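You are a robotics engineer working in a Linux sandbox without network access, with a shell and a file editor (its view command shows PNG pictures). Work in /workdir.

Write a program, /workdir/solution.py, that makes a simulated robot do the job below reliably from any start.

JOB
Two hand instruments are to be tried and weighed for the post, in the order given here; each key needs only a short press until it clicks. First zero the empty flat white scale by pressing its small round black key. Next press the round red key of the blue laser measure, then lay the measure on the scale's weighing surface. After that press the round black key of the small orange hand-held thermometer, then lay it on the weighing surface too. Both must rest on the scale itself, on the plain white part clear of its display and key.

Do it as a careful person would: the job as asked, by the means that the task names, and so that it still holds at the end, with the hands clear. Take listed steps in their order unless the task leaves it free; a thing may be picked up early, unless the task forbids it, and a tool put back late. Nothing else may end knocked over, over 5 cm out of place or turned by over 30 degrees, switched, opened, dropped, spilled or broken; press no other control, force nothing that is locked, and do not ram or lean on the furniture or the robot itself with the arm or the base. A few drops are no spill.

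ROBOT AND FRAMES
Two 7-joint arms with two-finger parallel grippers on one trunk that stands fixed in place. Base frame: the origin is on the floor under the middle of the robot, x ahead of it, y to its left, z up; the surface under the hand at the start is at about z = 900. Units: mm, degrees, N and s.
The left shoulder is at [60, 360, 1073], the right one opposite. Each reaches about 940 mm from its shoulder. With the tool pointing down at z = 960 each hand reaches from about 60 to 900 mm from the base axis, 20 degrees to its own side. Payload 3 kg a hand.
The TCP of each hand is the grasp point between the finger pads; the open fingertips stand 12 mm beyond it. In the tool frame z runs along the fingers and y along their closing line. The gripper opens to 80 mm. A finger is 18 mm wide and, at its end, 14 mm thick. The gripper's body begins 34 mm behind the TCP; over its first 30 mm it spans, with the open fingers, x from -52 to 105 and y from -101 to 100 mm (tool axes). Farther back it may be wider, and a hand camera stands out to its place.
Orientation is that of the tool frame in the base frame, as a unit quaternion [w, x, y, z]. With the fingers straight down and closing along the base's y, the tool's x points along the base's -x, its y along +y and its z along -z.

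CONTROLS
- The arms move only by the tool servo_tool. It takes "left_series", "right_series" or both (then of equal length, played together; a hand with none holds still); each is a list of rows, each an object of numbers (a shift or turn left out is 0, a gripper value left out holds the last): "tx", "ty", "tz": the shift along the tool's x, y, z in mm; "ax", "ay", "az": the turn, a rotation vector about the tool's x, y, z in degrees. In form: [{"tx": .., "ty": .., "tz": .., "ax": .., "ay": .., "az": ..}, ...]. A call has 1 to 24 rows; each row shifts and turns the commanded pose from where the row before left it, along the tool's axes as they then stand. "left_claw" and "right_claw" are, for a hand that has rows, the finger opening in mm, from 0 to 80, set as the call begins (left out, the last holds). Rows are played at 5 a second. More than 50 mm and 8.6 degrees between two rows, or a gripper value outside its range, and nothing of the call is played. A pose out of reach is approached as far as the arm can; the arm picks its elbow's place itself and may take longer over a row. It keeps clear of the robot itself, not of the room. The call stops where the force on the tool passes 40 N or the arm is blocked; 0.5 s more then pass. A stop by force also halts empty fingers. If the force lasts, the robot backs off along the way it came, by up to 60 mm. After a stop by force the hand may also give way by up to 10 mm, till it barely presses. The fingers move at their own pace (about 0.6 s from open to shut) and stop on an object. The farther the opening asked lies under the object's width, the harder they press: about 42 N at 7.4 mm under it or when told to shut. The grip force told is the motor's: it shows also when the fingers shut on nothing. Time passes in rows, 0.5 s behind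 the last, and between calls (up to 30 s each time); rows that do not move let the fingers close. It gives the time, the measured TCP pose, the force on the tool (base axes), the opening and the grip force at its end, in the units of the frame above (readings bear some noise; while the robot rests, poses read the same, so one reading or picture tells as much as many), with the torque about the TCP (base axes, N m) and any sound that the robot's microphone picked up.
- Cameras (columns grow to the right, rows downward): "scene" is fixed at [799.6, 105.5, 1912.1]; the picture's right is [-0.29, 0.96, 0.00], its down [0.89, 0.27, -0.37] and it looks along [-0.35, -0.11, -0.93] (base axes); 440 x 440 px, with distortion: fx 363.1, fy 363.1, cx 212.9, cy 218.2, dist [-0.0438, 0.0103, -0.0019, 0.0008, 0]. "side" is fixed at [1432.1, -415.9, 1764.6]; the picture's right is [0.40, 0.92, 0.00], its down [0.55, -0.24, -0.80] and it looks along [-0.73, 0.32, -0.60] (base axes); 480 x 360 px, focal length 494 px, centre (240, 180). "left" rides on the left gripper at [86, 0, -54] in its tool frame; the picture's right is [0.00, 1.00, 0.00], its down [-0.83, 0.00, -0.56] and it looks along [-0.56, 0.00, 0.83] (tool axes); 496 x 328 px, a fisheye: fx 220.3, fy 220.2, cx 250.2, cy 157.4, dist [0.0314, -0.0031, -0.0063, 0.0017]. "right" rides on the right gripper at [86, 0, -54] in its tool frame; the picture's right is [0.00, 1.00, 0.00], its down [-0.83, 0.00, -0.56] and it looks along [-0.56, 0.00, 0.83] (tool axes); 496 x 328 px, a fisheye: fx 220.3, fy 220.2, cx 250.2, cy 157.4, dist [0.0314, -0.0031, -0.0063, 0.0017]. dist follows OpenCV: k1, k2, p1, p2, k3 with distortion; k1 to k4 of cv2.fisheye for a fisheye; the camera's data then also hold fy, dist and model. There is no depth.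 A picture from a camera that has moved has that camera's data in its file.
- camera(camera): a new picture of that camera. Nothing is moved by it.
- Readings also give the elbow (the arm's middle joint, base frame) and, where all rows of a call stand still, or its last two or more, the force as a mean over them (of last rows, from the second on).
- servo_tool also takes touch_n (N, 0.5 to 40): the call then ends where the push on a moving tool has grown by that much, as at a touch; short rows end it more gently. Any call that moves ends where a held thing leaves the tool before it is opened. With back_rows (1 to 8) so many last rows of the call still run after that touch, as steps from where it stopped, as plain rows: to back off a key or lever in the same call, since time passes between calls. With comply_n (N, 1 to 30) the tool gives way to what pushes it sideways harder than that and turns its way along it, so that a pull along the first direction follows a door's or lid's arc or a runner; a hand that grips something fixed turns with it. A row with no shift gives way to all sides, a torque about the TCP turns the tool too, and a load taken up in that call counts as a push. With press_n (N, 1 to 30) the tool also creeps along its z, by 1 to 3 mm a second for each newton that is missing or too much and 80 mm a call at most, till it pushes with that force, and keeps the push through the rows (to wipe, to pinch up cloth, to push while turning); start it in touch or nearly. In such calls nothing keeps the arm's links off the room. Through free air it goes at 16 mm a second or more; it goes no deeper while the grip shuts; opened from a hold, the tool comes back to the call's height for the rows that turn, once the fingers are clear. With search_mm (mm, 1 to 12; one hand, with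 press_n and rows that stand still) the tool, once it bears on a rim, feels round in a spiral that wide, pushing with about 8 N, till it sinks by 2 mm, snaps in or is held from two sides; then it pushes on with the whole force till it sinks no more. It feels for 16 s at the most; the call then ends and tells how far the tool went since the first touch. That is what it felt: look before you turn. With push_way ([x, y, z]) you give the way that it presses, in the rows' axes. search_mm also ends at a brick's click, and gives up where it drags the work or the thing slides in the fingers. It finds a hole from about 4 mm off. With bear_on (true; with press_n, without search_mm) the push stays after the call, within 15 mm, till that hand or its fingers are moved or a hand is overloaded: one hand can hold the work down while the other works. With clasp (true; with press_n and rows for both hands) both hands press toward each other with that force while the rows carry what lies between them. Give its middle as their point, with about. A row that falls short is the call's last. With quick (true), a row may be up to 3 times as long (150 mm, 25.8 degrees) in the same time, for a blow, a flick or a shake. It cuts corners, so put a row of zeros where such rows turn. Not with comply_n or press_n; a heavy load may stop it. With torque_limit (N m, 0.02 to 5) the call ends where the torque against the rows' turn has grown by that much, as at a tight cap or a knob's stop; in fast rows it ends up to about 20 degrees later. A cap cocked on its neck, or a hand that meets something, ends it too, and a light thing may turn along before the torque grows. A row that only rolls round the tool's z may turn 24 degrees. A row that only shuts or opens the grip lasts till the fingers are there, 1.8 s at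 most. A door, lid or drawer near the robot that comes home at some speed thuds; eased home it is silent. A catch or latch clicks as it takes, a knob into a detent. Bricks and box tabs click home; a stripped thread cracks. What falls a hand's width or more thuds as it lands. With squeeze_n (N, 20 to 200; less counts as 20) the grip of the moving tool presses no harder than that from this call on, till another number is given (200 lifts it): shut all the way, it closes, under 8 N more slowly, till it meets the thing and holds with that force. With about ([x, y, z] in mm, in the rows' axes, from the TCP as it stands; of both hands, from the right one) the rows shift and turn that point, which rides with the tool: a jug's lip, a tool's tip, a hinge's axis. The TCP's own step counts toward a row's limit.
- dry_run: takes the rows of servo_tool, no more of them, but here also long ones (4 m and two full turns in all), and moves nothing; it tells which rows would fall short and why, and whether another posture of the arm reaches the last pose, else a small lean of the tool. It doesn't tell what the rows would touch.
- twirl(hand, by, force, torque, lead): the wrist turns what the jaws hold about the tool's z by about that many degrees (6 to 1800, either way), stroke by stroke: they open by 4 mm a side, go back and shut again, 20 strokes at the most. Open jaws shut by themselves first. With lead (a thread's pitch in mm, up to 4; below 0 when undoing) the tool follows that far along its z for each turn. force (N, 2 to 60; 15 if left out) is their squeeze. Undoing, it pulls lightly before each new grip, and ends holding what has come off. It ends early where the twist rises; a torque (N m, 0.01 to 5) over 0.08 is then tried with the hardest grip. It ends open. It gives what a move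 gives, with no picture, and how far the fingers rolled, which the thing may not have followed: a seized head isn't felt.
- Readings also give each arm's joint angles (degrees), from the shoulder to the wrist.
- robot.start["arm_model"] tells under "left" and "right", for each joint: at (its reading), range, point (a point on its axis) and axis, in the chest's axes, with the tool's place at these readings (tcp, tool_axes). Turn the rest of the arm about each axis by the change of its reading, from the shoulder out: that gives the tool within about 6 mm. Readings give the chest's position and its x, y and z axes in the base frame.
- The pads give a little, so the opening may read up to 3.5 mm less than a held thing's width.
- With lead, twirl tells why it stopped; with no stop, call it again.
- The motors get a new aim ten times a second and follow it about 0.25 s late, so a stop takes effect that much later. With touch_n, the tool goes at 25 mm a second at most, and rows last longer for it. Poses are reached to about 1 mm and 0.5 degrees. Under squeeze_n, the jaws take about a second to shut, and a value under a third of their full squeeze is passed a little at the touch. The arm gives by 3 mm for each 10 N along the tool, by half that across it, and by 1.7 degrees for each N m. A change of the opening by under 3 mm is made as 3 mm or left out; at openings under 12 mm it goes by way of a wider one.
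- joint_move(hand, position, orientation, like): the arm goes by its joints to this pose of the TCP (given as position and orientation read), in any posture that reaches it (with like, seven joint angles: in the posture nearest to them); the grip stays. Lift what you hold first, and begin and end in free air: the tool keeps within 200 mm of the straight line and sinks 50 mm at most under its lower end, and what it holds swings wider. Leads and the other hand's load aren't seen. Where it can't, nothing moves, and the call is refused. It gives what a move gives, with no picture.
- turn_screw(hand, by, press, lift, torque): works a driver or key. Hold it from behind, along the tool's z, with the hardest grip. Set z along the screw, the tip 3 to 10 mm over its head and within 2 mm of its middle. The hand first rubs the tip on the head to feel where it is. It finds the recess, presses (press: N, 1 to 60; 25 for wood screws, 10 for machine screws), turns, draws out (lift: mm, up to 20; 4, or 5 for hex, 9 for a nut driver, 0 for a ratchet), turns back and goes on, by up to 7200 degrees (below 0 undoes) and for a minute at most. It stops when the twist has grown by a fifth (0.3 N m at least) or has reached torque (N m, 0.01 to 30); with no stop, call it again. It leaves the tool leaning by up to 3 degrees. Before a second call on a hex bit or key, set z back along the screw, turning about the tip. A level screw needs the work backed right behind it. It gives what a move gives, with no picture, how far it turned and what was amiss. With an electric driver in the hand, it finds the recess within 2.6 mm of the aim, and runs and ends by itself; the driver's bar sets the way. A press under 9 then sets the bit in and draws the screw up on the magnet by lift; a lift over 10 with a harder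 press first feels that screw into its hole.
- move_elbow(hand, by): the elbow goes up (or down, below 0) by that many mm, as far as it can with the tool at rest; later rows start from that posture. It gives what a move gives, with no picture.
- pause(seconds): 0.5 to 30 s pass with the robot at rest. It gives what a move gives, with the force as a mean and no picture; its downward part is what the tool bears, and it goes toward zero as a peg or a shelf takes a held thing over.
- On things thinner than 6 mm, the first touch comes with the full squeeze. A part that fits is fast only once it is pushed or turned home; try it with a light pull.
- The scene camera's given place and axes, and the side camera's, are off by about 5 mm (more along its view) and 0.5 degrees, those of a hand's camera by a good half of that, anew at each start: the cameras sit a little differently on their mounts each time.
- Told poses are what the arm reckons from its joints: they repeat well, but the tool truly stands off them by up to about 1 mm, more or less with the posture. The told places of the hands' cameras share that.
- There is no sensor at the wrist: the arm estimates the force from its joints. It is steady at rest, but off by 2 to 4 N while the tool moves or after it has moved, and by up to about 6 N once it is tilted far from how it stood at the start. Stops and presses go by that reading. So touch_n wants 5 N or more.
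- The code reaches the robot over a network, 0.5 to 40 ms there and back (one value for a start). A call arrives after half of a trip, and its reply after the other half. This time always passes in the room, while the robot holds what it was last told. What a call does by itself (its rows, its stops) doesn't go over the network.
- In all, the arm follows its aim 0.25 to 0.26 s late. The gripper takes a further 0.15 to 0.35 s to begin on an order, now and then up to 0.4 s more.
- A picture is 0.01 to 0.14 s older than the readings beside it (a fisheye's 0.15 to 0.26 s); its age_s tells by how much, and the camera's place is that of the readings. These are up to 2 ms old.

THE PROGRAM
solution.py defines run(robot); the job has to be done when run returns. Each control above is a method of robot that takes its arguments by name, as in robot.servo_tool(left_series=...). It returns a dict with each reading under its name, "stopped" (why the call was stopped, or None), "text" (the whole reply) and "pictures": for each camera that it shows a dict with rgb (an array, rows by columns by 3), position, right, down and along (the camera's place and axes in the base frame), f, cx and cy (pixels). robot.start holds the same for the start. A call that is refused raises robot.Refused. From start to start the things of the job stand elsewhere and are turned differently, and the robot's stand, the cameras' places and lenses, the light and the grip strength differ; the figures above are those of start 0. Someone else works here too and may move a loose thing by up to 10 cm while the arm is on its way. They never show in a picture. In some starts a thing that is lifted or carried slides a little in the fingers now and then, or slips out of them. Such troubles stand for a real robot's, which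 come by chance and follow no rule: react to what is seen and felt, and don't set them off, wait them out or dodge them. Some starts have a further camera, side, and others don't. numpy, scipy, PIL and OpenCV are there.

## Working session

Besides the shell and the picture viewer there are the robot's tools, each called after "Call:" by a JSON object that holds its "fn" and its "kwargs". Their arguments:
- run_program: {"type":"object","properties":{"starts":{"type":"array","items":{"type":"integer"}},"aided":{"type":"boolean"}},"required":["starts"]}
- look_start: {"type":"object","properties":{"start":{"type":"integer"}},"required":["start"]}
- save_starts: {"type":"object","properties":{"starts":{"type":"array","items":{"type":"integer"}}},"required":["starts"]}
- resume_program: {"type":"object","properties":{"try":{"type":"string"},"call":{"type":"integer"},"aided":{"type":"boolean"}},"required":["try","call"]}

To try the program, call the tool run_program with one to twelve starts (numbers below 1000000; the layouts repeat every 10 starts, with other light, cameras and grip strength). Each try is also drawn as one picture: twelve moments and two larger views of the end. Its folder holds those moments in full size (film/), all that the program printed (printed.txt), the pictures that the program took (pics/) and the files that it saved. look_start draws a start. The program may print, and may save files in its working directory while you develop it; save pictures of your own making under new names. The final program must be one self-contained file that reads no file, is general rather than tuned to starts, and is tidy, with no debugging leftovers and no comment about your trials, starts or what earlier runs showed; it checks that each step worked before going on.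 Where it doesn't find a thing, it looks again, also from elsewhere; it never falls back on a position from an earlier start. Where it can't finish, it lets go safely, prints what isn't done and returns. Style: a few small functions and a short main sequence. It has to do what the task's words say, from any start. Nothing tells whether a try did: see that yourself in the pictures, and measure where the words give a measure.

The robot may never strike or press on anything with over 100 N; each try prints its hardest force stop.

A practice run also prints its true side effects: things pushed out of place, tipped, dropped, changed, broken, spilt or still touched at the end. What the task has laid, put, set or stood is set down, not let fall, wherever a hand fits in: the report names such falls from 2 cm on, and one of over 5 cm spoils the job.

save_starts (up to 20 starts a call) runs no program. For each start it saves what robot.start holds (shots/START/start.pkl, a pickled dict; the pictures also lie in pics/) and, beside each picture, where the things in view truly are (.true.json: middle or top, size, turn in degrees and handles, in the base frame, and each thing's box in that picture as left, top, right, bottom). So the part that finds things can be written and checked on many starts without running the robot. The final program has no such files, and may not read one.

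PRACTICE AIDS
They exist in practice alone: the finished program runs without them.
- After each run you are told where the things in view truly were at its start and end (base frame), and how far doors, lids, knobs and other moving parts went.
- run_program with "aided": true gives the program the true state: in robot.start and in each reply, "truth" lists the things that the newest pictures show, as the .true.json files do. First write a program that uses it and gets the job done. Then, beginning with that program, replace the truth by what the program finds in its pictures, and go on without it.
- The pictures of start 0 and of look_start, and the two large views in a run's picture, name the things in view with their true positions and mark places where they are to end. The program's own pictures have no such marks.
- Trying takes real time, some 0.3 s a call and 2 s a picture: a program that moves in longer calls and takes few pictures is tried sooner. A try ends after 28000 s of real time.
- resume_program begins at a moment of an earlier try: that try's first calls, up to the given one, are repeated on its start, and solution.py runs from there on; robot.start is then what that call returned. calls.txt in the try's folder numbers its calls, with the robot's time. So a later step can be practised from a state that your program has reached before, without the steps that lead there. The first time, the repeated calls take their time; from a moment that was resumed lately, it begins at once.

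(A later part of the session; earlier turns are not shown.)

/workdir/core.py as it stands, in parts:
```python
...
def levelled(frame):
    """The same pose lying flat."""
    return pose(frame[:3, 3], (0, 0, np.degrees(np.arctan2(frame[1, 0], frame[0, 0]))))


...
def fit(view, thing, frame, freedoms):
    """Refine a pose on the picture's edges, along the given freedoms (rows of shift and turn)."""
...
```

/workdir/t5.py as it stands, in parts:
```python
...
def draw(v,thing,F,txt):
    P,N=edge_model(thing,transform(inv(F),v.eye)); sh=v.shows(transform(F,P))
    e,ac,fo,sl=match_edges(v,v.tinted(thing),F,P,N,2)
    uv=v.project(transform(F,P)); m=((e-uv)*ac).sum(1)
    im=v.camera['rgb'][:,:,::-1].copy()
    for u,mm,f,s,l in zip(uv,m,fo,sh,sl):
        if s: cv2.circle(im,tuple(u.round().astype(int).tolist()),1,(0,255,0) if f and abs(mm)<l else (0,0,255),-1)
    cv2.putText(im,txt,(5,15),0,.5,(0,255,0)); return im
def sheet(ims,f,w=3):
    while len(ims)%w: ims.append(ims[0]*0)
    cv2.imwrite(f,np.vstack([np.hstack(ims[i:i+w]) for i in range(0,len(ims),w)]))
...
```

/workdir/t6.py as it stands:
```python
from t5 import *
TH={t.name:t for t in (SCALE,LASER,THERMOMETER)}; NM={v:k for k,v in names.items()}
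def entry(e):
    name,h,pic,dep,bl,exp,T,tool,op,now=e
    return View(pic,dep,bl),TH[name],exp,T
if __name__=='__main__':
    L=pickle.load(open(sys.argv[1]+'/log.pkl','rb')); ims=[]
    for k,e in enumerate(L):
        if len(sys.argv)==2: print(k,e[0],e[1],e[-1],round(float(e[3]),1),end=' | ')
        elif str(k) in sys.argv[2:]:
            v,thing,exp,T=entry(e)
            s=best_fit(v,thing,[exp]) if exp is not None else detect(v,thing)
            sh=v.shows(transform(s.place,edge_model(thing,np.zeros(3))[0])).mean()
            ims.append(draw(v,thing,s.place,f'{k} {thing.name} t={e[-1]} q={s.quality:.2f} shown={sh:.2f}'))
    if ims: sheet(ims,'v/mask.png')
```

Call:
{"fn": "run_program", "kwargs": {"starts": [0,2,3,5,7,8], "aided": true}}

```text
start 0: the program ran to its end; ended at 113 s after 84 calls; force stops 0; side effects: none; picture: runs/006_start0/film.png
truly, at the start (base frame, mm): grout scale tare button middle [524.0, -105.0, 919.0], slid to -0.0 (shut 0.0, open 2.0); laser measure key middle [556.0, -342.0, 932.0], slid to -0.0 (shut 0.0, open 3.0); laser measure middle [567.0, -336.0, 914.0], turned -61.0 degrees; grout scale pan top [628.0, -50.0, 918.0], turned -90.0 degrees; thermometer key middle [587.0, 372.0, 936.0], slid to -0.0 (shut 0.0, open 3.0); infrared thermometer middle [573.0, 358.0, 916.0], turned 137.0 degrees; fixing batten middle [785.0, 180.0, 920.0], turned -90.0 degrees; grout scale middle [610.0, -50.0, 909.0], turned -90.0 degrees; old cabinet rail middle [900.0, 180.0, 919.0], turned -90.0 degrees; pinned back panel middle [815.0, 470.0, 916.0], turned -90.0 degrees; moisture meter switch middle [792.0, -397.0, 932.0], slid to 0.0 (shut 0.0, open 12.0)
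truly, at the end (base frame, mm): grout scale tare button middle [524.0, -105.0, 919.0], slid to -0.0 (shut 0.0, open 2.0); laser measure key middle [667.0, -62.0, 950.0], slid to -0.0 (shut 0.0, open 3.0); laser measure middle [667.0, -50.0, 932.0], turned -1.0 degrees; grout scale pan top [628.0, -50.0, 918.0], turned -90.0 degrees; thermometer key middle [587.0, -30.0, 954.0], slid to -0.0 (shut 0.0, open 3.0); infrared thermometer middle [587.0, -50.0, 934.0], turned -180.0 degrees; first batten screw middle [785.0, 260.0, 956.0], slid to 0.0 (shut 0.0, open 29.0); second batten screw middle [785.0, 180.0, 956.0], slid to 0.0 (shut 0.0, open 29.0); moisture meter switch middle [792.0, -397.0, 932.0], slid to 0.0 (shut 0.0, open 12.0); fixing batten middle [785.0, 180.0, 920.0], turned -90.0 degrees; grout scale middle [610.0, -50.0, 909.0], turned -90.0 degrees; third batten screw middle [785.0, 100.0, 956.0], slid to 0.0 (shut 0.0, open 29.0); pipe detector switch middle [785.0, -488.0, 938.0], slid to 0.0 (shut 0.0, open 12.0); moisture meter middle [827.0, -401.0, 913.0], turned -96.0 degrees; pinned back panel middle [815.0, 470.0, 916.0], turned -90.0 degrees; pipe detector middle [830.0, -485.0, 916.0], turned -87.0 degrees
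truly, parts that move: grout scale tare button slides from 0 (shut) to 2 (open) mm: -0 at the start, -0 to -0 on the way, -0 at the end; laser measure key slides from 0 (shut) to 3 (open) mm: -0 at the start, -0 to -0 on the way, -0 at the end; thermometer key slides from 0 (shut) to 3 (open) mm: -0 at the start, -0 to -0 on the way, -0 at the end; moisture meter switch slides from 0 (shut) to 12 (open) mm: 0 at the start, 0 to 0 on the way, 0 at the end; pipe detector switch slides from 0 (shut) to 12 (open) mm: 0 at the start, 0 to 0 on the way, 0 at the end; first batten screw slides from 0 (shut) to 29 (open) mm: 0 at the start, 0 to 0 on the way, 0 at the end; second batten screw slides from 0 (shut) to 29 (open) mm: 0 at the start, 0 to 0 on the way, 0 at the end; third panel pin slides from 0 (shut) to 16 (open) mm: 0 at the start, 0 to 0 on the way, 0 at the end
Done: the scale is zeroed, and both instruments are tried and rest on it.

start 2: the program ran to its end; ended at 356 s after 220 calls; force stops 0; side effects: none; picture: runs/006_start2/film.png
truly, at the start (base frame, mm): grout scale tare button middle [624.0, -55.0, 919.0], slid to -0.0 (shut 0.0, open 2.0); laser measure key middle [679.0, -144.0, 932.0], slid to -0.0 (shut 0.0, open 3.0); laser measure middle [668.0, -140.0, 914.0], turned 73.0 degrees; grout scale pan top [728.0, 0.0, 918.0], turned -90.0 degrees; thermometer key middle [645.0, 221.0, 936.0], slid to -0.0 (shut 0.0, open 3.0); infrared thermometer middle [660.0, 208.0, 916.0], turned -131.0 degrees; moisture meter switch middle [892.0, -347.0, 932.0], slid to 0.0 (shut 0.0, open 12.0); pipe detector switch middle [885.0, -438.0, 938.0], slid to 0.0 (shut 0.0, open 12.0); grout scale middle [710.0, 0.0, 909.0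], turned -90.0 degrees; moisture meter middle [927.0, -351.0, 913.0], turned -96.0 degrees; pipe detector middle [930.0, -435.0, 916.0], turned -87.0 degrees; first batten screw middle [885.0, 310.0, 956.0], slid to 0.0 (shut 0.0, open 29.0); second batten screw middle [885.0, 230.0, 956.0], slid to 0.0 (shut 0.0, open 29.0); marked side panel middle [935.0, -65.0, 909.0], turned -90.0 degrees; fixing batten middle [885.0, 230.0, 920.0], turned -90.0 degrees; third batten screw middle [885.0, 150.0, 956.0], slid to 0.0 (shut 0.0, open 29.0)
truly, at the end (base frame, mm): grout scale tare button middle [624.0, -55.0, 919.0], slid to -0.0 (shut 0.0, open 2.0); laser measure key middle [767.0, 12.0, 950.0], slid to -0.0 (shut 0.0, open 3.0); laser measure middle [767.0, 0.0, 932.0], turned 180.0 degrees; grout scale pan top [728.0, 0.0, 918.0], turned -90.0 degrees; thermometer key middle [690.0, 22.0, 954.0], slid to -0.0 (shut 0.0, open 3.0); infrared thermometer middle [691.0, 2.0, 934.0], turned -177.0 degrees; first batten screw middle [885.0, 310.0, 956.0], slid to 0.0 (shut 0.0, open 29.0); second batten screw middle [885.0, 230.0, 956.0], slid to 0.0 (shut 0.0, open 29.0); moisture meter switch middle [892.0, -347.0, 932.0], slid to 0.0 (shut 0.0, open 12.0); third batten screw middle [885.0, 150.0, 956.0], slid to 0.0 (shut 0.0, open 29.0); fixing batten middle [885.0, 230.0, 920.0], turned -90.0 degrees
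truly, parts that move: grout scale tare button slides from 0 (shut) to 2 (open) mm: -0 at the start, -0 to -0 on the way, -0 at the end; laser measure key slides from 0 (shut) to 3 (open) mm: -0 at the start, -0 to -0 on the way, -0 at the end; thermometer key slides from 0 (shut) to 3 (open) mm: -0 at the start, -0 to -0 on the way, -0 at the end; moisture meter switch slides from 0 (shut) to 12 (open) mm: 0 at the start, 0 to 0 on the way, 0 at the end; pipe detector switch slides from 0 (shut) to 12 (open) mm: 0 at the start, 0 to 0 on the way, 0 at the end; first batten screw slides from 0 (shut) to 29 (open) mm: 0 at the start, 0 to 0 on the way, 0 at the end; second batten screw slides from 0 (shut) to 29 (open) mm: 0 at the start, 0 to 0 on the way, 0 at the end; third batten screw slides from 0 (shut) to 29 (open) mm: 0 at the start, 0 to 0 on the way, 0 at the end
Stopped: the thermometer does not come to rest in its place. Not done: lay the thermometer on the scale; check that both rest on the scale.

start 3: the program ran to its end; ended at 112 s after 84 calls; force stops 0; side effects: none; picture: runs/006_start3/film.png
truly, at the start (base frame, mm): grout scale tare button middle [524.0, -55.0, 919.0], slid to -0.0 (shut 0.0, open 2.0); laser measure key middle [572.0, -142.0, 932.0], slid to -0.0 (shut 0.0, open 3.0); laser measure middle [584.0, -145.0, 914.0], turned -105.0 degrees; grout scale pan top [628.0, 0.0, 918.0], turned -90.0 degrees; thermometer key middle [564.0, 235.0, 936.0], slid to -0.0 (shut 0.0, open 3.0); infrared thermometer middle [574.0, 218.0, 916.0], turned -150.0 degrees; first batten screw middle [785.0, 310.0, 956.0], slid to 0.0 (shut 0.0, open 29.0); second batten screw middle [785.0, 230.0, 956.0], slid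 to 0.0 (shut 0.0, open 29.0); fixing batten middle [785.0, 230.0, 920.0], turned -90.0 degrees; third batten screw middle [785.0, 150.0, 956.0], slid to 0.0 (shut 0.0, open 29.0); grout scale middle [610.0, 0.0, 909.0], turned -90.0 degrees; pinned back panel middle [815.0, 520.0, 916.0], turned -90.0 degrees; first old screw middle [900.0, 250.0, 930.0], slid to 18.6 (shut 0.0, open 19.0); second old screw middle [900.0, 210.0, 930.0], slid to 18.6 (shut 0.0, open 19.0); old cabinet rail middle [900.0, 230.0, 919.0], turned -90.0 degrees; moisture meter switch middle [792.0, -347.0, 932.0], slid to 0.0 (shut 0.0, open 12.0)
truly, at the end (base frame, mm): grout scale tare button middle [524.0, -55.0, 919.0], slid to -0.0 (shut 0.0, open 2.0); laser measure key middle [666.0, -12.0, 950.0], slid to -0.0 (shut 0.0, open 3.0); laser measure middle [666.0, 0.0, 932.0], turned -1.0 degrees; grout scale pan top [628.0, 0.0, 918.0], turned -90.0 degrees; thermometer key middle [586.0, 18.0, 954.0], slid to -0.0 (shut 0.0, open 3.0); infrared thermometer middle [586.0, -2.0, 934.0], turned 180.0 degrees; first batten screw middle [785.0, 310.0, 956.0], slid to 0.0 (shut 0.0, open 29.0); second batten screw middle [785.0, 230.0, 956.0], slid to 0.0 (shut 0.0, open 29.0); moisture meter switch middle [792.0, -347.0, 932.0], slid to 0.0 (shut 0.0, open 12.0); third batten screw middle [785.0, 150.0, 956.0], slid to 0.0 (shut 0.0, open 29.0); fixing batten middle [785.0, 230.0, 920.0], turned -90.0 degrees; pipe detector switch middle [785.0, -438.0, 938.0], slid to 0.0 (shut 0.0, open 12.0); moisture meter middle [827.0, -351.0, 913.0], turned -96.0 degrees; pipe detector middle [830.0, -435.0, 916.0], turned -87.0 degrees; grout scale middle [610.0, 0.0, 909.0], turned -90.0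 degrees; first old screw middle [900.0, 250.0, 930.0], slid to 18.6 (shut 0.0, open 19.0)
truly, parts that move: grout scale tare button slides from 0 (shut) to 2 (open) mm: -0 at the start, -0 to -0 on the way, -0 at the end; laser measure key slides from 0 (shut) to 3 (open) mm: -0 at the start, -0 to -0 on the way, -0 at the end; thermometer key slides from 0 (shut) to 3 (open) mm: -0 at the start, -0 to -0 on the way, -0 at the end; first batten screw slides from 0 (shut) to 29 (open) mm: 0 at the start, 0 to 0 on the way, 0 at the end; second batten screw slides from 0 (shut) to 29 (open) mm: 0 at the start, 0 to 0 on the way, 0 at the end; third batten screw slides from 0 (shut) to 29 (open) mm: 0 at the start, 0 to 0 on the way, 0 at the end; first old screw slides from 0 (shut) to 19 (open) mm: 18.6 at the start, 18.6 to 18.6 on the way, 18.6 at the end; second old screw slides from 0 (shut) to 19 (open) mm: 18.6 at the start, 18.6 to 18.6 on the way, 18.6 at the end
Done: the scale is zeroed, and both instruments are tried and rest on it.

start 5: the program ran to its end; ended at 117 s after 88 calls; force stops 0; side effects: none; picture: runs/006_start5/film.png
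truly, at the start (base frame, mm): grout scale tare button middle [574.0, -55.0, 919.0], slid to -0.0 (shut 0.0, open 2.0); laser measure key middle [606.0, -274.0, 932.0], slid to -0.0 (shut 0.0, open 3.0); laser measure middle [602.0, -262.0, 914.0], turned 17.0 degrees; grout scale pan top [678.0, 0.0, 918.0], turned -90.0 degrees; thermometer key middle [626.0, 348.0, 936.0], slid to -0.0 (shut 0.0, open 3.0); infrared thermometer middle [623.0, 328.0, 916.0], turned 170.0 degrees; grout scale middle [660.0, 0.0, 909.0], turned -90.0 degrees; moisture meter switch middle [842.0, -347.0, 932.0], slid to 0.0 (shut 0.0, open 12.0); second batten screw middle [835.0, 230.0, 956.0], slid to 0.0 (shut 0.0, open 29.0); first batten screw middle [835.0, 310.0, 956.0], slid to 0.0 (shut 0.0, open 29.0); third batten screw middle [835.0, 150.0, 956.0], slid to 0.0 (shut 0.0, open 29.0); fixing batten middle [835.0, 230.0, 920.0], turned -90.0 degrees; pipe detector switch middle [835.0, -438.0, 938.0], slid to 0.0 (shut 0.0, open 12.0); moisture meter middle [877.0, -351.0, 913.0], turned -96.0 degrees; marked side panel middle [885.0, -65.0, 909.0], turned -90.0 degrees; pipe detector middle [880.0, -435.0, 916.0], turned -87.0 degrees
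truly, at the end (base frame, mm): grout scale tare button middle [574.0, -55.0, 919.0], slid to -0.0 (shut 0.0, open 2.0); laser measure key middle [717.0, -11.0, 950.0], slid to -0.0 (shut 0.0, open 3.0); laser measure middle [717.0, 1.0, 932.0], turned 0.0 degrees; grout scale pan top [678.0, 0.0, 918.0], turned -90.0 degrees; thermometer key middle [638.0, 19.0, 954.0], slid to -0.0 (shut 0.0, open 3.0); infrared thermometer middle [639.0, -1.0, 934.0], turned -178.0 degrees; first batten screw middle [835.0, 310.0, 956.0], slid to 0.0 (shut 0.0, open 29.0); second batten screw middle [835.0, 230.0, 956.0], slid to 0.0 (shut 0.0, open 29.0); moisture meter switch middle [842.0, -347.0, 932.0], slid to 0.0 (shut 0.0, open 12.0); third batten screw middle [835.0, 150.0, 956.0], slid to 0.0 (shut 0.0, open 29.0); fixing batten middle [835.0, 230.0, 920.0], turned -90.0 degrees; pipe detector switch middle [835.0, -438.0, 938.0], slid to 0.0 (shut 0.0, open 12.0); moisture meter middle [877.0, -351.0, 913.0], turned -96.0 degrees; grout scale middle [660.0, 0.0, 909.0], turned -90.0 degrees
truly, parts that move: grout scale tare button slides from 0 (shut) to 2 (open) mm: -0 at the start, -0 to -0 on the way, -0 at the end; laser measure key slides from 0 (shut) to 3 (open) mm: -0 at the start, -0 to -0 on the way, -0 at the end; thermometer key slides from 0 (shut) to 3 (open) mm: -0 at the start, -0 to -0 on the way, -0 at the end; moisture meter switch slides from 0 (shut) to 12 (open) mm: 0 at the start, 0 to 0 on the way, 0 at the end; second batten screw slides from 0 (shut) to 29 (open) mm: 0 at the start, 0 to 0 on the way, 0 at the end; first batten screw slides from 0 (shut) to 29 (open) mm: 0 at the start, 0 to 0 on the way, 0 at the end; third batten screw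 slides from 0 (shut) to 29 (open) mm: 0 at the start, 0 to 0 on the way, 0 at the end; pipe detector switch slides from 0 (shut) to 12 (open) mm: 0 at the start, 0 to 0 on the way, 0 at the end
Done: the scale is zeroed, and both instruments are tried and rest on it.

start 7: the program ran to its end; ended at 218 s after 166 calls; force stops 0; side effects: none; picture: runs/006_start7/film.png
truly, at the start (base frame, mm): grout scale tare button middle [624.0, -5.0, 919.0], slid to -0.0 (shut 0.0, open 2.0); laser measure key middle [657.0, -140.0, 932.0], slid to -0.0 (shut 0.0, open 3.0); laser measure middle [645.0, -143.0, 914.0], turned 106.0 degrees; grout scale pan top [728.0, 50.0, 918.0], turned -90.0 degrees; thermometer key middle [786.0, 319.0, 936.0], slid to -0.0 (shut 0.0, open 3.0); infrared thermometer middle [775.0, 302.0, 916.0], turned 146.0 degrees; grout scale middle [710.0, 50.0, 909.0], turned -90.0 degrees
truly, at the end (base frame, mm): grout scale tare button middle [624.0, -5.0, 919.0], slid to -0.0 (shut 0.0, open 2.0); laser measure key middle [766.0, 63.0, 950.0], slid to -0.0 (shut 0.0, open 3.0); laser measure middle [766.0, 51.0, 932.0], turned 180.0 degrees; grout scale pan top [728.0, 50.0, 918.0], turned -90.0 degrees; thermometer key middle [685.0, 70.0, 954.0], slid to -0.0 (shut 0.0, open 3.0); infrared thermometer middle [685.0, 50.0, 934.0], turned 180.0 degrees; grout scale middle [710.0, 50.0, 909.0], turned -90.0 degrees; third batten screw middle [885.0, 200.0, 956.0], slid to 0.0 (shut 0.0, open 29.0); pipe detector switch middle [885.0, -387.0, 938.0], slid to 0.0 (shut 0.0, open 12.0); fixing batten middle [885.0, 280.0, 920.0], turned -90.0 degrees
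truly, parts that move: grout scale tare button slides from 0 (shut) to 2 (open) mm: -0 at the start, -0 to -0 on the way, -0 at the end; laser measure key slides from 0 (shut) to 3 (open) mm: -0 at the start, -0 to -0 on the way, -0 at the end; thermometer key slides from 0 (shut) to 3 (open) mm: -0 at the start, -0 to -0 on the way, -0 at the end; first batten screw slides from 0 (shut) to 29 (open) mm: 0 at the start, 0 to 0 on the way, 0 at the end; pipe detector switch slides from 0 (shut) to 12 (open) mm: 0 at the start, 0 to 0 on the way, 0 at the end; moisture meter switch slides from 0 (shut) to 12 (open) mm: 0 at the start, 0 to 0 on the way, 0 at the end; fitting bench right drawer slides from 0 (shut) to 310 (open) mm: 0 at the start, 0 to 0 on the way, 0 at the end; fitting bench middle drawer slides from 0 (shut) to 310 (open) mm: 0 at the start, 0 to 0 on the way, 0 at the end
Done: the scale is zeroed, and both instruments are tried and rest on it.

start 8: the program ran to its end; ended at 148 s after 155 calls; force stops 0; side effects: none; picture: runs/006_start8/film.png
truly, at the start (base frame, mm): grout scale tare button middle [624.0, -5.0, 919.0], slid to -0.0 (shut 0.0, open 2.0); laser measure key middle [629.0, -224.0, 932.0], slid to -0.0 (shut 0.0, open 3.0); laser measure middle [632.0, -212.0, 914.0], turned -14.0 degrees; grout scale pan top [728.0, 50.0, 918.0], turned -90.0 degrees; thermometer key middle [718.0, 213.0, 936.0], slid to -0.0 (shut 0.0, open 3.0); infrared thermometer middle [704.0, 228.0, 916.0], turned 43.0 degrees; grout scale middle [710.0, 50.0, 909.0], turned -90.0 degrees; second batten screw middle [885.0, 280.0, 956.0], slid to 0.0 (shut 0.0, open 29.0); third batten screw middle [885.0, 200.0,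 956.0], slid to 0.0 (shut 0.0, open 29.0)
truly, at the end (base frame, mm): grout scale tare button middle [624.0, -5.0, 919.0], slid to -0.0 (shut 0.0, open 2.0); laser measure key middle [762.0, 21.0, 950.0], slid to -0.0 (shut 0.0, open 3.0); laser measure middle [762.0, 33.0, 932.0], turned -1.0 degrees; grout scale pan top [728.0, 50.0, 918.0], turned -90.0 degrees; thermometer key middle [718.0, 213.0, 936.0], slid to -0.0 (shut 0.0, open 3.0); infrared thermometer middle [704.0, 228.0, 916.0], turned 43.0 degrees; second batten screw middle [885.0, 280.0, 956.0], slid to 0.0 (shut 0.0, open 29.0); first batten screw middle [885.0, 360.0, 956.0], slid to 0.0 (shut 0.0, open 29.0); grout scale middle [710.0, 50.0, 909.0], turned -90.0 degrees; third batten screw middle [885.0, 200.0, 956.0], slid to 0.0 (shut 0.0, open 29.0); pipe detector switch middle [885.0, -388.0, 938.0], slid to 0.0 (shut 0.0, open 12.0); moisture meter switch middle [892.0, -297.0, 932.0], slid to 0.0 (shut 0.0, open 12.0); fixing batten middle [885.0, 280.0, 920.0], turned -90.0 degrees
truly, parts that move: grout scale tare button slides from 0 (shut) to 2 (open) mm: -0 at the start, -0 to -0 on the way, -0 at the end; laser measure key slides from 0 (shut) to 3 (open) mm: -0 at the start, -0 to -0 on the way, -0 at the end; thermometer key slides from 0 (shut) to 3 (open) mm: -0 at the start, -0 to -0 on the way, -0 at the end; second batten screw slides from 0 (shut) to 29 (open) mm: 0 at the start, 0 to 0 on the way, 0 at the end; third batten screw slides from 0 (shut) to 29 (open) mm: 0 at the start, 0 to 0 on the way, 0 at the end; first batten screw slides from 0 (shut) to 29 (open) mm: 0 at the start, 0 to 0 on the way, 0 at the end; pipe detector switch slides from 0 (shut) to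 12 (open) mm: 0 at the start, 0 to 0 on the way, 0 at the end; moisture meter switch slides from 0 (shut) to 12 (open) mm: 0 at the start, 0 to 0 on the way, 0 at the end
Stopped: the right hand cannot get over the laser measure. Not done: lay the laser measure on the scale; press the thermometer's key; lay the thermometer on the scale; check that both rest on the scale.
```

```bash
cd /workdir && c(){ cut -c1-130; }; echo 2; grep -n -A45 'left.*click' runs/006_start2/out.txt | c | head -48; echo 8; tail -n +9 runs/006_start8/out.txt | c | head -48
```

```text
2
24:82.1 left [638.8 226.8 967.1] 0.0 ['a touch in row 17; it went on from row 19', 'heard: click']
25-  85.2 scale eye [ 716.   81. 1131.] 0.97 err [ 2.4  2.1 -3. ] [0. 0. 0.]
26-  88.1 therm eye [ 596.  266. 1019.] 0.81 err [ 0.2  2.3 -0.6] [ 0.   0.  -0.3]
27-  88.9 therm eye [ 601.  262. 1010.] 0.79 err [0.2 0.8 1.1] [ 0.   0.  -0.4]
28-  96.9 therm eye [602. 261. 969.] 0.73 err [-0.2  2.6 -1. ] [ 0.   0.  -0.5]
29-  101.1 therm eye [601. 259. 999.] 0.69 err [ 0.   2.3 -1.1] [0.  0.  0.5]
30-  106.2 therm eye [689. 230. 999.] None 
31-  111.6 therm eye [689.  81. 999.] 0.44 err [2.1 0.7 0.8] [ 3.9 -5.1 -2.5]
32-  111.6 scale eye [689.  81. 999.] 0.93 err [ 2.4  0.7 -1.9] [ 0.   0.  -0.1]
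33-117.6 left [689.1   0.9 947.6] 45.0 ['stopped in row 8 (left hand): the force on the tool changed by as much']
34-  122.0 scale eye [ 714.   80. 1131.] 0.97 err [ 1.8  1.6 -4.6] [0.  0.  0.1]
35-  122.0 therm eye [ 714.   80. 1131.] 0.88 err [3.1 2.3 1.8] [ 0.   0.  -0.5]
36-  123.8 therm eye [ 689.   84. 1029.] 0.75 err [2.7 0.4 1.2] [ 0.   0.  -0.3]
37-  132.3 therm eye [689.  82. 987.] None 
38-  136.1 therm eye [689.  82. 995.] 0.43 err [ 2.5  0.6 -0.4] [ 3.8 -5.4 -2.4]
39-  140.0 therm eye [ 682.   80. 1002.] 0.43 err [ 0.3 -0.2 -6. ] [ 0.   0.  -1.9]
40-  144.1 therm eye [ 681.   78. 1001.] 0.43 err [ 0.7  0.3 -5.3] [ 0.  0. -2.]
41-  144.1 scale eye [ 681.   79. 1001.] 0.92 err [ 2.2  1.1 -2. ] [ 0.   0.  -0.1]
42-150.1 left [689.5   1.3 947.6] 45.0 ['stopped in row 8 (left hand): the force on the tool changed by as much']
43-  154.1 scale eye [ 714.   80. 1132.] 0.96 err [-0.2  0.7 -5.3] [ 0.  0. -0.]
44-  154.1 therm eye [ 714.   80. 1132.] 0.88 err [2.2 1.5 1.3] [ 0.   0.  -0.3]
45-  156.4 therm eye [ 690.   82. 1030.] 0.75 err [2.7 1.1 1.3] [ 0.   0.  -0.3]
46-  164.8 therm eye [690.  81. 986.] 0.42 err [2.1 0.9 0.2] [ 3.6 -5.3 -2.5]
47-  168.5 therm eye [ 683.   79. 1000.] 0.42 err [ 0.7 -0.6 -5.5] [ 0.   0.  -1.9]
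48-  172.3 therm eye [679.  79. 999.] 0.43 err [ 0.  -0.2 -6.2] [ 0.   0.  -1.8]
49-  176.2 therm eye [680.  78. 999.] 0.42 err [ 0.7 -0.1 -6. ] [ 0.   0.  -2.2]
50-  176.2 scale eye [680.  78. 999.] 0.88 err [ 2.1  1.1 -2. ] [ 0.   0.  -0.1]
51-182.4 left [689.8   1.1 947.4] 45.0 ['stopped in row 8 (left hand): the force on the tool changed by as much']
52-  186.7 scale eye [ 713.   80. 1132.] 0.91 err [ 1.6  0.9 -3.5] [ 0.   0.  -0.1]
53-  186.7 therm eye [ 713.   80. 1132.] 0.88 err [2.6 2.4 1.9] [ 0.   0.  -0.1]
54-  189.0 therm eye [ 690.   83. 1030.] 0.76 err [2.6 2.5 1.1] [ 0.   0.  -0.2]
55-  198.1 therm eye [690.  83. 987.] 0.44 err [1.6 0.6 0.1] [ 3.8 -5.8 -3. ]
56-  202.0 therm eye [ 681.   81. 1002.] 0.43 err [-0.2  0.3 -6.7] [ 0.   0.  -1.9]
57-  206.1 therm eye [ 681.   82. 1002.] 0.43 err [-0.1  0.2 -6.2] [ 0.   0.  -2.1]
58-  210.2 therm eye [ 680.   79. 1002.] 0.43 err [ 0.2  0.4 -5.9] [ 0.   0.  -2.1]
59-  210.2 scale eye [ 680.   79. 1002.] 0.92 err [ 2.2  1.  -2.1] [ 0.   0.  -0.1]
60-216.6 left [689.8   0.7 948.4] 45.0 ['stopped in row 9 (left hand): the force on the tool changed by as much']
61-  221.1 scale eye [ 714.   80. 1132.] 0.96 err [ 1.4  1.  -3.5] [ 0.  0. -0.]
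62-  221.1 therm eye [ 714.   80. 1132.] 0.88 err [2.9 1.7 2. ] [ 0.   0.  -0.3]
63-  223.5 therm eye [ 690.   81. 1031.] 0.75 err [3.2 0.8 2.3] [ 0.   0.  -0.3]
64-  231.9 therm eye [691.  81. 988.] 0.44 err [2.6 0.5 0.3] [ 3.7 -5.2 -1.8]
65-  236.0 therm eye [ 682.   78. 1003.] 0.43 err [ 0.   0.3 -5.7] [ 0.   0.  -2.2]
66-  239.9 therm eye [ 682.   78. 1003.] 0.43 err [ 1.  -0.1 -5.5] [ 0.  0. -2.]
67-  244.0 therm eye [ 682.   78. 1004.] 0.43 err [ 0.9 -0.  -6.1] [ 0.  0. -2.]
68-  244.0 scale eye [ 682.   78. 1004.] 0.97 err [ 2.4  1.  -2.1] [ 0.   0.  -0.1]
69-250.4 left [689.5   1.4 948.6] 45.0 ['stopped in row 8 (left hand): the force on the tool changed by as much']
8
31.0 right [ 627.4 -224.6  962.8] 0.0 ['a touch in row 12; it went on from row 19', 'heard: click']
  34.4 scale eye [ 709.  -35. 1143.] 0.98 err [-2.1 -1.2 -2.6] [0.  0.  0.1]
  39.1 laser eye [ 608. -297. 1014.] 0.88 err [-2.4 -0.5  0.4] [ 0.   0.  -0.1]
  44.4 laser eye [ 608. -298.  975.] 1.00 err [-2.4 -0.4  0.6] [ 0.   0.  -0.2]
  45.6 laser eye [ 610. -298. 1004.] 1.00 err [-2.2 -1.6  0.3] [ 0.   0.  -0.2]
  48.0 laser eye [ 766. -189. 1004.] 1.00 err [-2.5 -1.7  0.1] [0.  0.  0.4]
  50.3 laser eye [ 766.  -66. 1004.] 1.00 err [-2.7 -1.4  0.3] [0.  0.  0.3]
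  50.3 scale eye [ 766.  -66. 1004.] 0.96 err [-2.  -2.7  0.5] [ 0.   0.  -0.4]
54.1 right [763.4  26.2 937.7] 50.0 ['stopped in row 12 (right hand): the force on the tool changed by as mu']
  58.5 scale eye [ 707.  -40. 1144.] 0.97 err [-2.  -1.7 -1.4] [0.  0.  0.1]
  58.5 laser eye [ 707.  -40. 1144.] 1.00 err [-1.3 -0.9 -1.4] [0.  0.  0.1]
  61.1 laser eye [ 760.  -62. 1034.] 0.88 err [-0.3 -1.4 -0.5] [0.  0.  0.3]
  66.7 laser eye [764. -60. 992.] 1.00 err [-2.5 -1.3  0.6] [0.  0.  0.4]
  67.5 laser eye [764. -60. 992.] 1.00 err [-2.5 -1.3  0.6] [0.  0.  0.4]
  68.3 laser eye [ 766.  -71. 1003.] 1.00 err [-2.6 -1.5  0.3] [ 0.  0. -0.]
  69.2 laser eye [ 764.  -64. 1003.] 1.00 err [-2.1 -1.7  0.7] [ 0.  0. -0.]
  69.2 scale eye [ 764.  -64. 1003.] 0.96 err [-3.2 -1.8 -1.4] [ 0.   0.  -0.3]
73.1 right [764.2  25.3 936.6] 50.0 ['stopped in row 13 (right hand): the force on the tool changed by as mu']
  77.2 scale eye [ 706.  -40. 1142.] 0.96 err [-3.7 -1.8 -1.3] [ 0.   0.  -0.1]
  77.2 laser eye [ 705.  -40. 1143.] 1.00 err [-2.  -0.6 -3.7] [ 0.   0.  -0.3]
  79.7 laser eye [ 761.  -63. 1030.] 0.88 err [-1.9 -0.1  1. ] [ 0.   0.  -0.3]
  80.5 laser eye [ 761.  -63. 1030.] 0.88 err [-1.9 -0.6  0.5] [ 0.   0.  -0.3]
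  81.5 laser eye [ 759.  -63. 1034.] 0.88 err [-2.2 -1.   0.8] [ 0.   0.  -0.3]
  87.2 laser eye [763. -61. 994.] 1.00 err [-2.8 -1.   0.6] [ 0.   0.  -0.2]
  88.1 laser eye [ 762.  -61. 1006.] 1.00 err [-2.2 -1.5  0.4] [ 0.   0.  -0.2]
  89.0 laser eye [ 765.  -72. 1006.] 1.00 err [-2.8 -0.9  0.3] [ 0.   0.  -0.3]
  89.8 laser eye [ 763.  -64. 1006.] 1.00 err [-2.1 -0.9 -0.2] [ 0.   0.  -0.3]
  89.8 scale eye [ 763.  -64. 1006.] 0.96 err [-3.  -1.3 -0.1] [ 0.   0.  -0.3]
93.7 right [763.2  25.5 938.7] 50.0 ['stopped in row 12 (right hand): the force on the tool changed by as mu']
  97.8 scale eye [ 706.  -39. 1143.] 0.96 err [-4.7 -1.7 -1.5] [ 0.   0.  -0.1]
  97.8 laser eye [ 706.  -39. 1144.] 1.00 err [-2.5  0.2 -2.8] [ 0.   0.  -0.1]
  100.1 laser eye [ 760.  -62. 1032.] 0.90 err [-0.5 -0.1  1.3] [ 0.   0.  -0.2]
  100.9 laser eye [ 760.  -63. 1033.] 0.88 err [-1.5 -0.9 -0.1] [ 0.   0.  -0.1]
  106.2 laser eye [761. -64. 992.] 1.00 err [-2.9 -1.2  0.6] [0. 0. 0.]
  107.2 laser eye [ 764.  -62. 1003.] 1.00 err [-2.3 -0.9  1.1] [0.  0.  0.1]
  108.0 laser eye [ 763.  -75. 1003.] 1.00 err [-2.8 -0.9  0.5] [0.  0.  0.1]
  109.0 laser eye [ 762.  -59. 1003.] 1.00 err [-2.7 -1.4  0.6] [0.  0.  0.1]
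  109.0 scale eye [ 762.  -59. 1003.] 0.96 err [-3.  -1.7 -0.6] [ 0.   0.  -0.2]
112.8 right [761.3  30.7 936.4] 50.0 ['stopped in row 12 (right hand): the force on the tool changed by as mu']
  117.0 scale eye [ 706.  -39. 1143.] 0.95 err [-4.4 -1.3 -0.1] [ 0.  0. -0.]
  117.0 laser eye [ 706.  -39. 1143.] 1.00 err [-1.9 -0.6 -2. ] [0.  0.  0.3]
  119.2 laser eye [ 753.  -56. 1044.] 0.88 err [-2.1 -0.9  2. ] [0.  0.  0.5]
  120.0 laser eye [ 754.  -55. 1040.] 0.88 err [-1.8 -0.9 -0.1] [0.  0.  0.3]
  120.9 laser eye [ 755.  -56. 1039.] 0.88 err [-2.2 -1.2  0.7] [0.  0.  0.4]
  123.2 laser eye [ 756.  -56. 1034.] 0.88 err [-2.2 -0.9 -0.3] [0.  0.  0.4]
  126.4 laser eye [ 753.  -55. 1048.] 0.91 err [-2.  -1.1  0.5] [0.  0.  0.5]
  128.9 laser eye [ 751.  -54. 1055.] 0.96 err [-2.8 -1.   0.4] [0.  0.  0.3]
  131.3 laser eye [ 749.  -53. 1061.] 0.88 err [-1.9 -0.9  0.9] [0.  0.  0.6]
```

```bash
cd /workdir && cut -c1-130 runs/006_start7/out.txt | head -75
```

```text
  2.8 scale eye [ 473.  302. 1273.] 0.98 err [-3.2  0.3  0.6] [0.  0.  0.3]
  2.8 scale eye [ 473. -300. 1274.] 0.92 err [-4.3  0.4 -2.6] [ 0.   0.  -0.6]
  8.2 scale eye [ 534.   -6. 1018.] 0.95 err [-3.4  0.  -3.2] [ 0.   0.  -0.8]
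  9.1 scale eye [ 534.   -2. 1014.] 0.97 err [-3.  -0.2 -1. ] [ 0.   0.  -0.7]
13.7 right [619.7  -4.2 950.3] 0.0 ['a touch in row 11; it went on from row 19', 'heard: click']
  17.2 laser eye [ 473.  302. 1273.] 0.90 err [-1.2 -4.9 -5.7] [0.  0.  0.2]
  17.2 laser eye [ 472. -299. 1276.] 0.97 err [-5.7 -0.1 -0.8] [0.  0.  0.6]
  25.5 laser eye [ 567. -164. 1031.] 0.97 err [-2.6 36.1 -2.3] [ 0.   0.  -2.4]
  30.8 laser eye [ 569. -188. 1029.] 0.91 err [-3.3 -1.7 -4.2] [0.  0.  0.1]
  35.9 laser eye [ 569. -271. 1027.] 1.00 err [-3.6  0.2 -0.3] [0.  0.  0.3]
  36.7 laser eye [ 568. -269. 1031.] 1.00 err [-4.1 -0.7 -1.4] [0.  0.  0.2]
41.6 right [ 649.4 -237.5  962.9] 0.0 ['a touch in row 12; it went on from row 19', 'heard: click']
  45.4 scale eye [ 705.  -38. 1144.] 0.98 err [-1.3 -5.  -1.9] [ 0.   0.  -0.3]
  48.7 laser eye [ 556. -276. 1016.] 0.88 err [-4.7 -0.8  1.6] [0.  0.  0.2]
  54.0 laser eye [ 555. -275.  977.] 1.00 err [-5.3 -0.8  1.3] [0.  0.  0.2]
  55.0 laser eye [ 557. -276. 1006.] 0.99 err [-5.4 -1.3  1.3] [0.  0.  0.2]
  57.6 laser eye [ 764. -192. 1006.] 1.00 err [-0.7 -4.6  0.9] [0.  0.  0.3]
  59.9 laser eye [ 763.  -62. 1006.] 1.00 err [-0.9 -5.3  1.3] [0.  0.  0.5]
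  59.9 scale eye [ 763.  -62. 1006.] 0.96 err [-1.2 -5.4  0.4] [ 0.   0.  -0.1]
63.7 right [762.   27.2 938.3] 50.0 ['stopped in row 12 (right hand): the force on the tool changed by as mu']
  67.9 scale eye [ 708.  -43. 1144.] 0.96 err [-2.  -3.5 -4.6] [ 0.   0.  -0.1]
  67.9 laser eye [ 708.  -43. 1144.] 1.00 err [-0.4 -4.  -4.4] [0.  0.  0.2]
  69.9 laser eye [ 752.  -58. 1054.] 0.89 err [-1.1 -3.9 -0.8] [0.  0.  0.3]
  72.4 laser eye [ 757.  -60. 1044.] 0.88 err [-1.4 -4.2 -2.3] [0.  0.  0.1]
  73.9 laser eye [ 759.  -60. 1033.] 0.88 err [-1.1 -4.   0.1] [0.  0.  0.2]
  77.2 laser eye [ 761.  -83. 1037.] 0.88 err [-1.1 -3.6  4.1] [ 0.  0. -0.]
  82.3 laser eye [761. -84. 996.] 0.98 err [-1.6 -7.   2. ] [ 0.  0. -0.]
  83.1 laser eye [ 765.  -80. 1003.] 0.98 err [-1.1 -6.4  1.5] [0.  0.  0.1]
  83.9 laser eye [ 767.  -88. 1005.] 0.98 err [-1.6 -6.5  1.6] [0.  0.  0.1]
  85.0 laser eye [ 765.  -64. 1004.] 0.98 err [-1.3 -7.1  2.2] [ 0.  0. -0.]
  85.0 scale eye [ 765.  -64. 1004.] 0.96 err [-1.6 -5.2 -0.4] [ 0.   0.  -0.5]
88.8 right [765.9  23.  940.1] 50.0 ['stopped in row 10 (right hand): the force on the tool changed by as mu']
  92.8 scale eye [ 707.  -43. 1144.] 0.98 err [-2.6 -5.5 -3.9] [ 0.   0.  -0.2]
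  92.8 laser eye [ 707.  -43. 1144.] 1.00 err [-0.7 -4.  -3. ] [ 0.   0.  -0.5]
  96.6 therm eye [ 473.  302. 1273.] 0.92 err [-6.3  0.3  4. ] [ 0.  0. -1.]
  96.6 therm eye [ 472. -300. 1277.] None 
  107.2 therm eye [ 829.  390. 1038.] 0.98 err [-0.1  4.   8.3] [ 0.   0.  -0.6]
  108.0 therm eye [ 834.  396. 1040.] 0.98 err [-0.2  5.1  5.8] [ 0.   0.  -0.6]
114.1 left [786.5 323.3 965.8] 0.0 ['a touch in row 18; it went on from row 19', 'heard: click']
  117.3 scale eye [ 707.  127. 1131.] 0.96 err [-1.8 -3.9 -5.8] [ 0.   0.  -0.1]
  120.2 therm eye [ 821.  375. 1018.] 0.85 err [-2.9  0.6  0.2] [ 0.   0.  -0.4]
  121.2 therm eye [ 817.  371. 1011.] 0.86 err [-3.3  0.3 -3. ] [ 0.   0.  -0.4]
  126.5 therm eye [818. 371. 966.] 0.53 err [-2.7  1.3 -3.7] [0. 0. 1.]
  130.5 therm eye [819. 369. 994.] 0.57 err [-2.5  1.1 -3.4] [0.  0.  1.5]
  135.7 therm eye [690. 280. 994.] 0.47 err [-2.9 -1.7 -2.1] [ 4.6 -3.2 -1.6]
  141.4 therm eye [ 683.  126. 1000.] 0.47 err [-4.3 -4.  -8.7] [ 0.   0.  -2.2]
  141.4 scale eye [ 683.  126. 1000.] 0.95 err [-2.2 -2.  -5.1] [ 0.   0.  -0.1]
147.3 left [688.7  49.5 943.1] 45.1 ['stopped in row 8 (left hand): the force on the tool changed by as much']
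  151.8 scale eye [ 707.  130. 1130.] 0.98 err [-2.2 -2.  -5.8] [ 0.  0. -0.]
  151.8 therm eye [ 707.  130. 1130.] 0.88 err [-1.3 -0.6 -0. ] [0.  0.  0.5]
  154.3 therm eye [ 682.  134. 1029.] 0.82 err [-2.  -0.8 -3.3] [0.  0.  0.2]
  159.8 therm eye [684. 134. 984.] None 
  163.4 therm eye [684. 134. 996.] 0.51 err [-3.6 -2.2 -1.8] [ 4.4 -4.5 -2.4]
  167.1 therm eye [ 681.  134. 1001.] 0.45 err [-4.9 -3.4 -9.3] [ 0.   0.  -1.9]
  171.0 therm eye [ 681.  130. 1000.] 0.46 err [-4.6 -3.5 -9.2] [ 0.   0.  -1.8]
  171.0 scale eye [ 681.  129. 1000.] 0.93 err [-2.3 -1.8 -4.9] [ 0.   0.  -0.1]
176.8 left [689.9  50.  943.7] 45.1 ['stopped in row 7 (left hand): the force on the tool changed by as much']
  180.6 scale eye [ 707.  132. 1129.] 0.97 err [-2.7 -2.5 -7.5] [ 0.  0. -0.]
  180.6 therm eye [ 707.  131. 1128.] 0.88 err [-1.8 -1.4 -2.2] [ 0.   0.  -0.4]
  182.9 therm eye [ 687.  133. 1028.] 0.75 err [-1.6 -1.6  0.2] [ 0.   0.  -0.8]
  191.3 therm eye [686. 133. 986.] None 
  195.2 therm eye [686. 133. 992.] None 
  199.1 therm eye [682. 135. 993.] None 
  203.0 therm eye [683. 130. 993.] None 
  203.0 scale eye [683. 130. 993.] 0.94 err [-2.4 -2.1 -4.7] [ 0.   0.  -0.1]
209.5 left [684.7  48.3 939.9] 45.1 ['stopped in row 10 (left hand): the force on the tool changed by as muc']
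  213.4 scale eye [ 707.  132. 1130.] 0.98 err [-1.9 -1.5 -5.6] [ 0.  0. -0.]
  213.4 therm eye [ 707.  131. 1130.] 0.88 err [-1.7 -1.  -1.8] [ 0.   0.  -0.1]
  214.3 scale eye [ 706.  131. 1128.] 0.96 err [-2.  -2.  -5.6] [ 0.   0.  -0.1]
  214.3 laser eye [ 706.  131. 1128.] 1.00 err [-1.4 -2.2 -4.9] [ 0.   0.  -0.4]
  214.3 scale eye [ 706.  131. 1128.] 0.98 err [-2.1 -2.1 -5.4] [ 0.   0.  -0.1]
  214.3 therm eye [ 706.  131. 1128.] 0.88 err [-1.9 -1.6 -0.5] [ 0.   0.  -0.3]
Done: the scale is zeroed, and both instruments are tried and rest on it.
```

```bash
cd /workdir && python t6.py runs/006_start2 | tr '|' '\n' | grep therm | head -14 | tr '\n' '|'; echo;  python t6.py runs/006_start7 | tr '|' '\n' | grep therm | head -14 | tr '\n' '|'; python - <<'EOF'
from t6 import *
ims=[]
for run,ts in (('006_start2',(88.9,96.9,106.2,111.6,123.8)),('006_start7',(126.5,135.7,141.4,182.9))):
    for e in pickle.load(open(f'runs/{run}/log.pkl','rb')):
        if e[0]=='thermometer' and round(e[-1],1) in ts:
            v,thing,exp,T=entry(e); s=fit(v,thing,levelled(exp),np.eye(6)[[0,1,2,5]])
            ims.append(draw(v,thing,s.place,f'{run} t={e[-1]} q={s.quality:.2f}'))
sheet(ims,'v/mask.png')
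EOF
```

```text
 16 thermometer left 66.6 0.0 | 17 thermometer right 66.6 2.2 | 18 thermometer left 75.2 0.0 | 19 thermometer left 76.0 0.0 | 21 thermometer left 88.1 10.0 | 22 thermometer left 88.9 10.0 | 23 thermometer left 96.9 10.0 | 24 thermometer left 101.1 10.0 | 25 thermometer left 106.2 10.0 | 26 thermometer left 111.6 10.0 | 29 thermometer left 122.0 10.0 | 30 thermometer left 123.8 10.0 | 31 thermometer left 132.3 10.0 | 32 thermometer left 136.1 10.0 |
 30 thermometer left 96.6 0.0 | 31 thermometer right 96.6 -3.1 | 32 thermometer left 107.2 0.0 | 33 thermometer left 108.0 0.0 | 35 thermometer left 120.2 8.4 | 36 thermometer left 121.2 8.4 | 37 thermometer left 126.5 8.4 | 38 thermometer left 130.5 8.4 | 39 thermometer left 135.7 8.4 | 40 thermometer left 141.4 8.4 | 43 thermometer left 151.8 8.4 | 44 thermometer left 154.3 8.4 | 45 thermometer left 159.8 8.4 | 46 thermometer left 163.4 8.4 |
```

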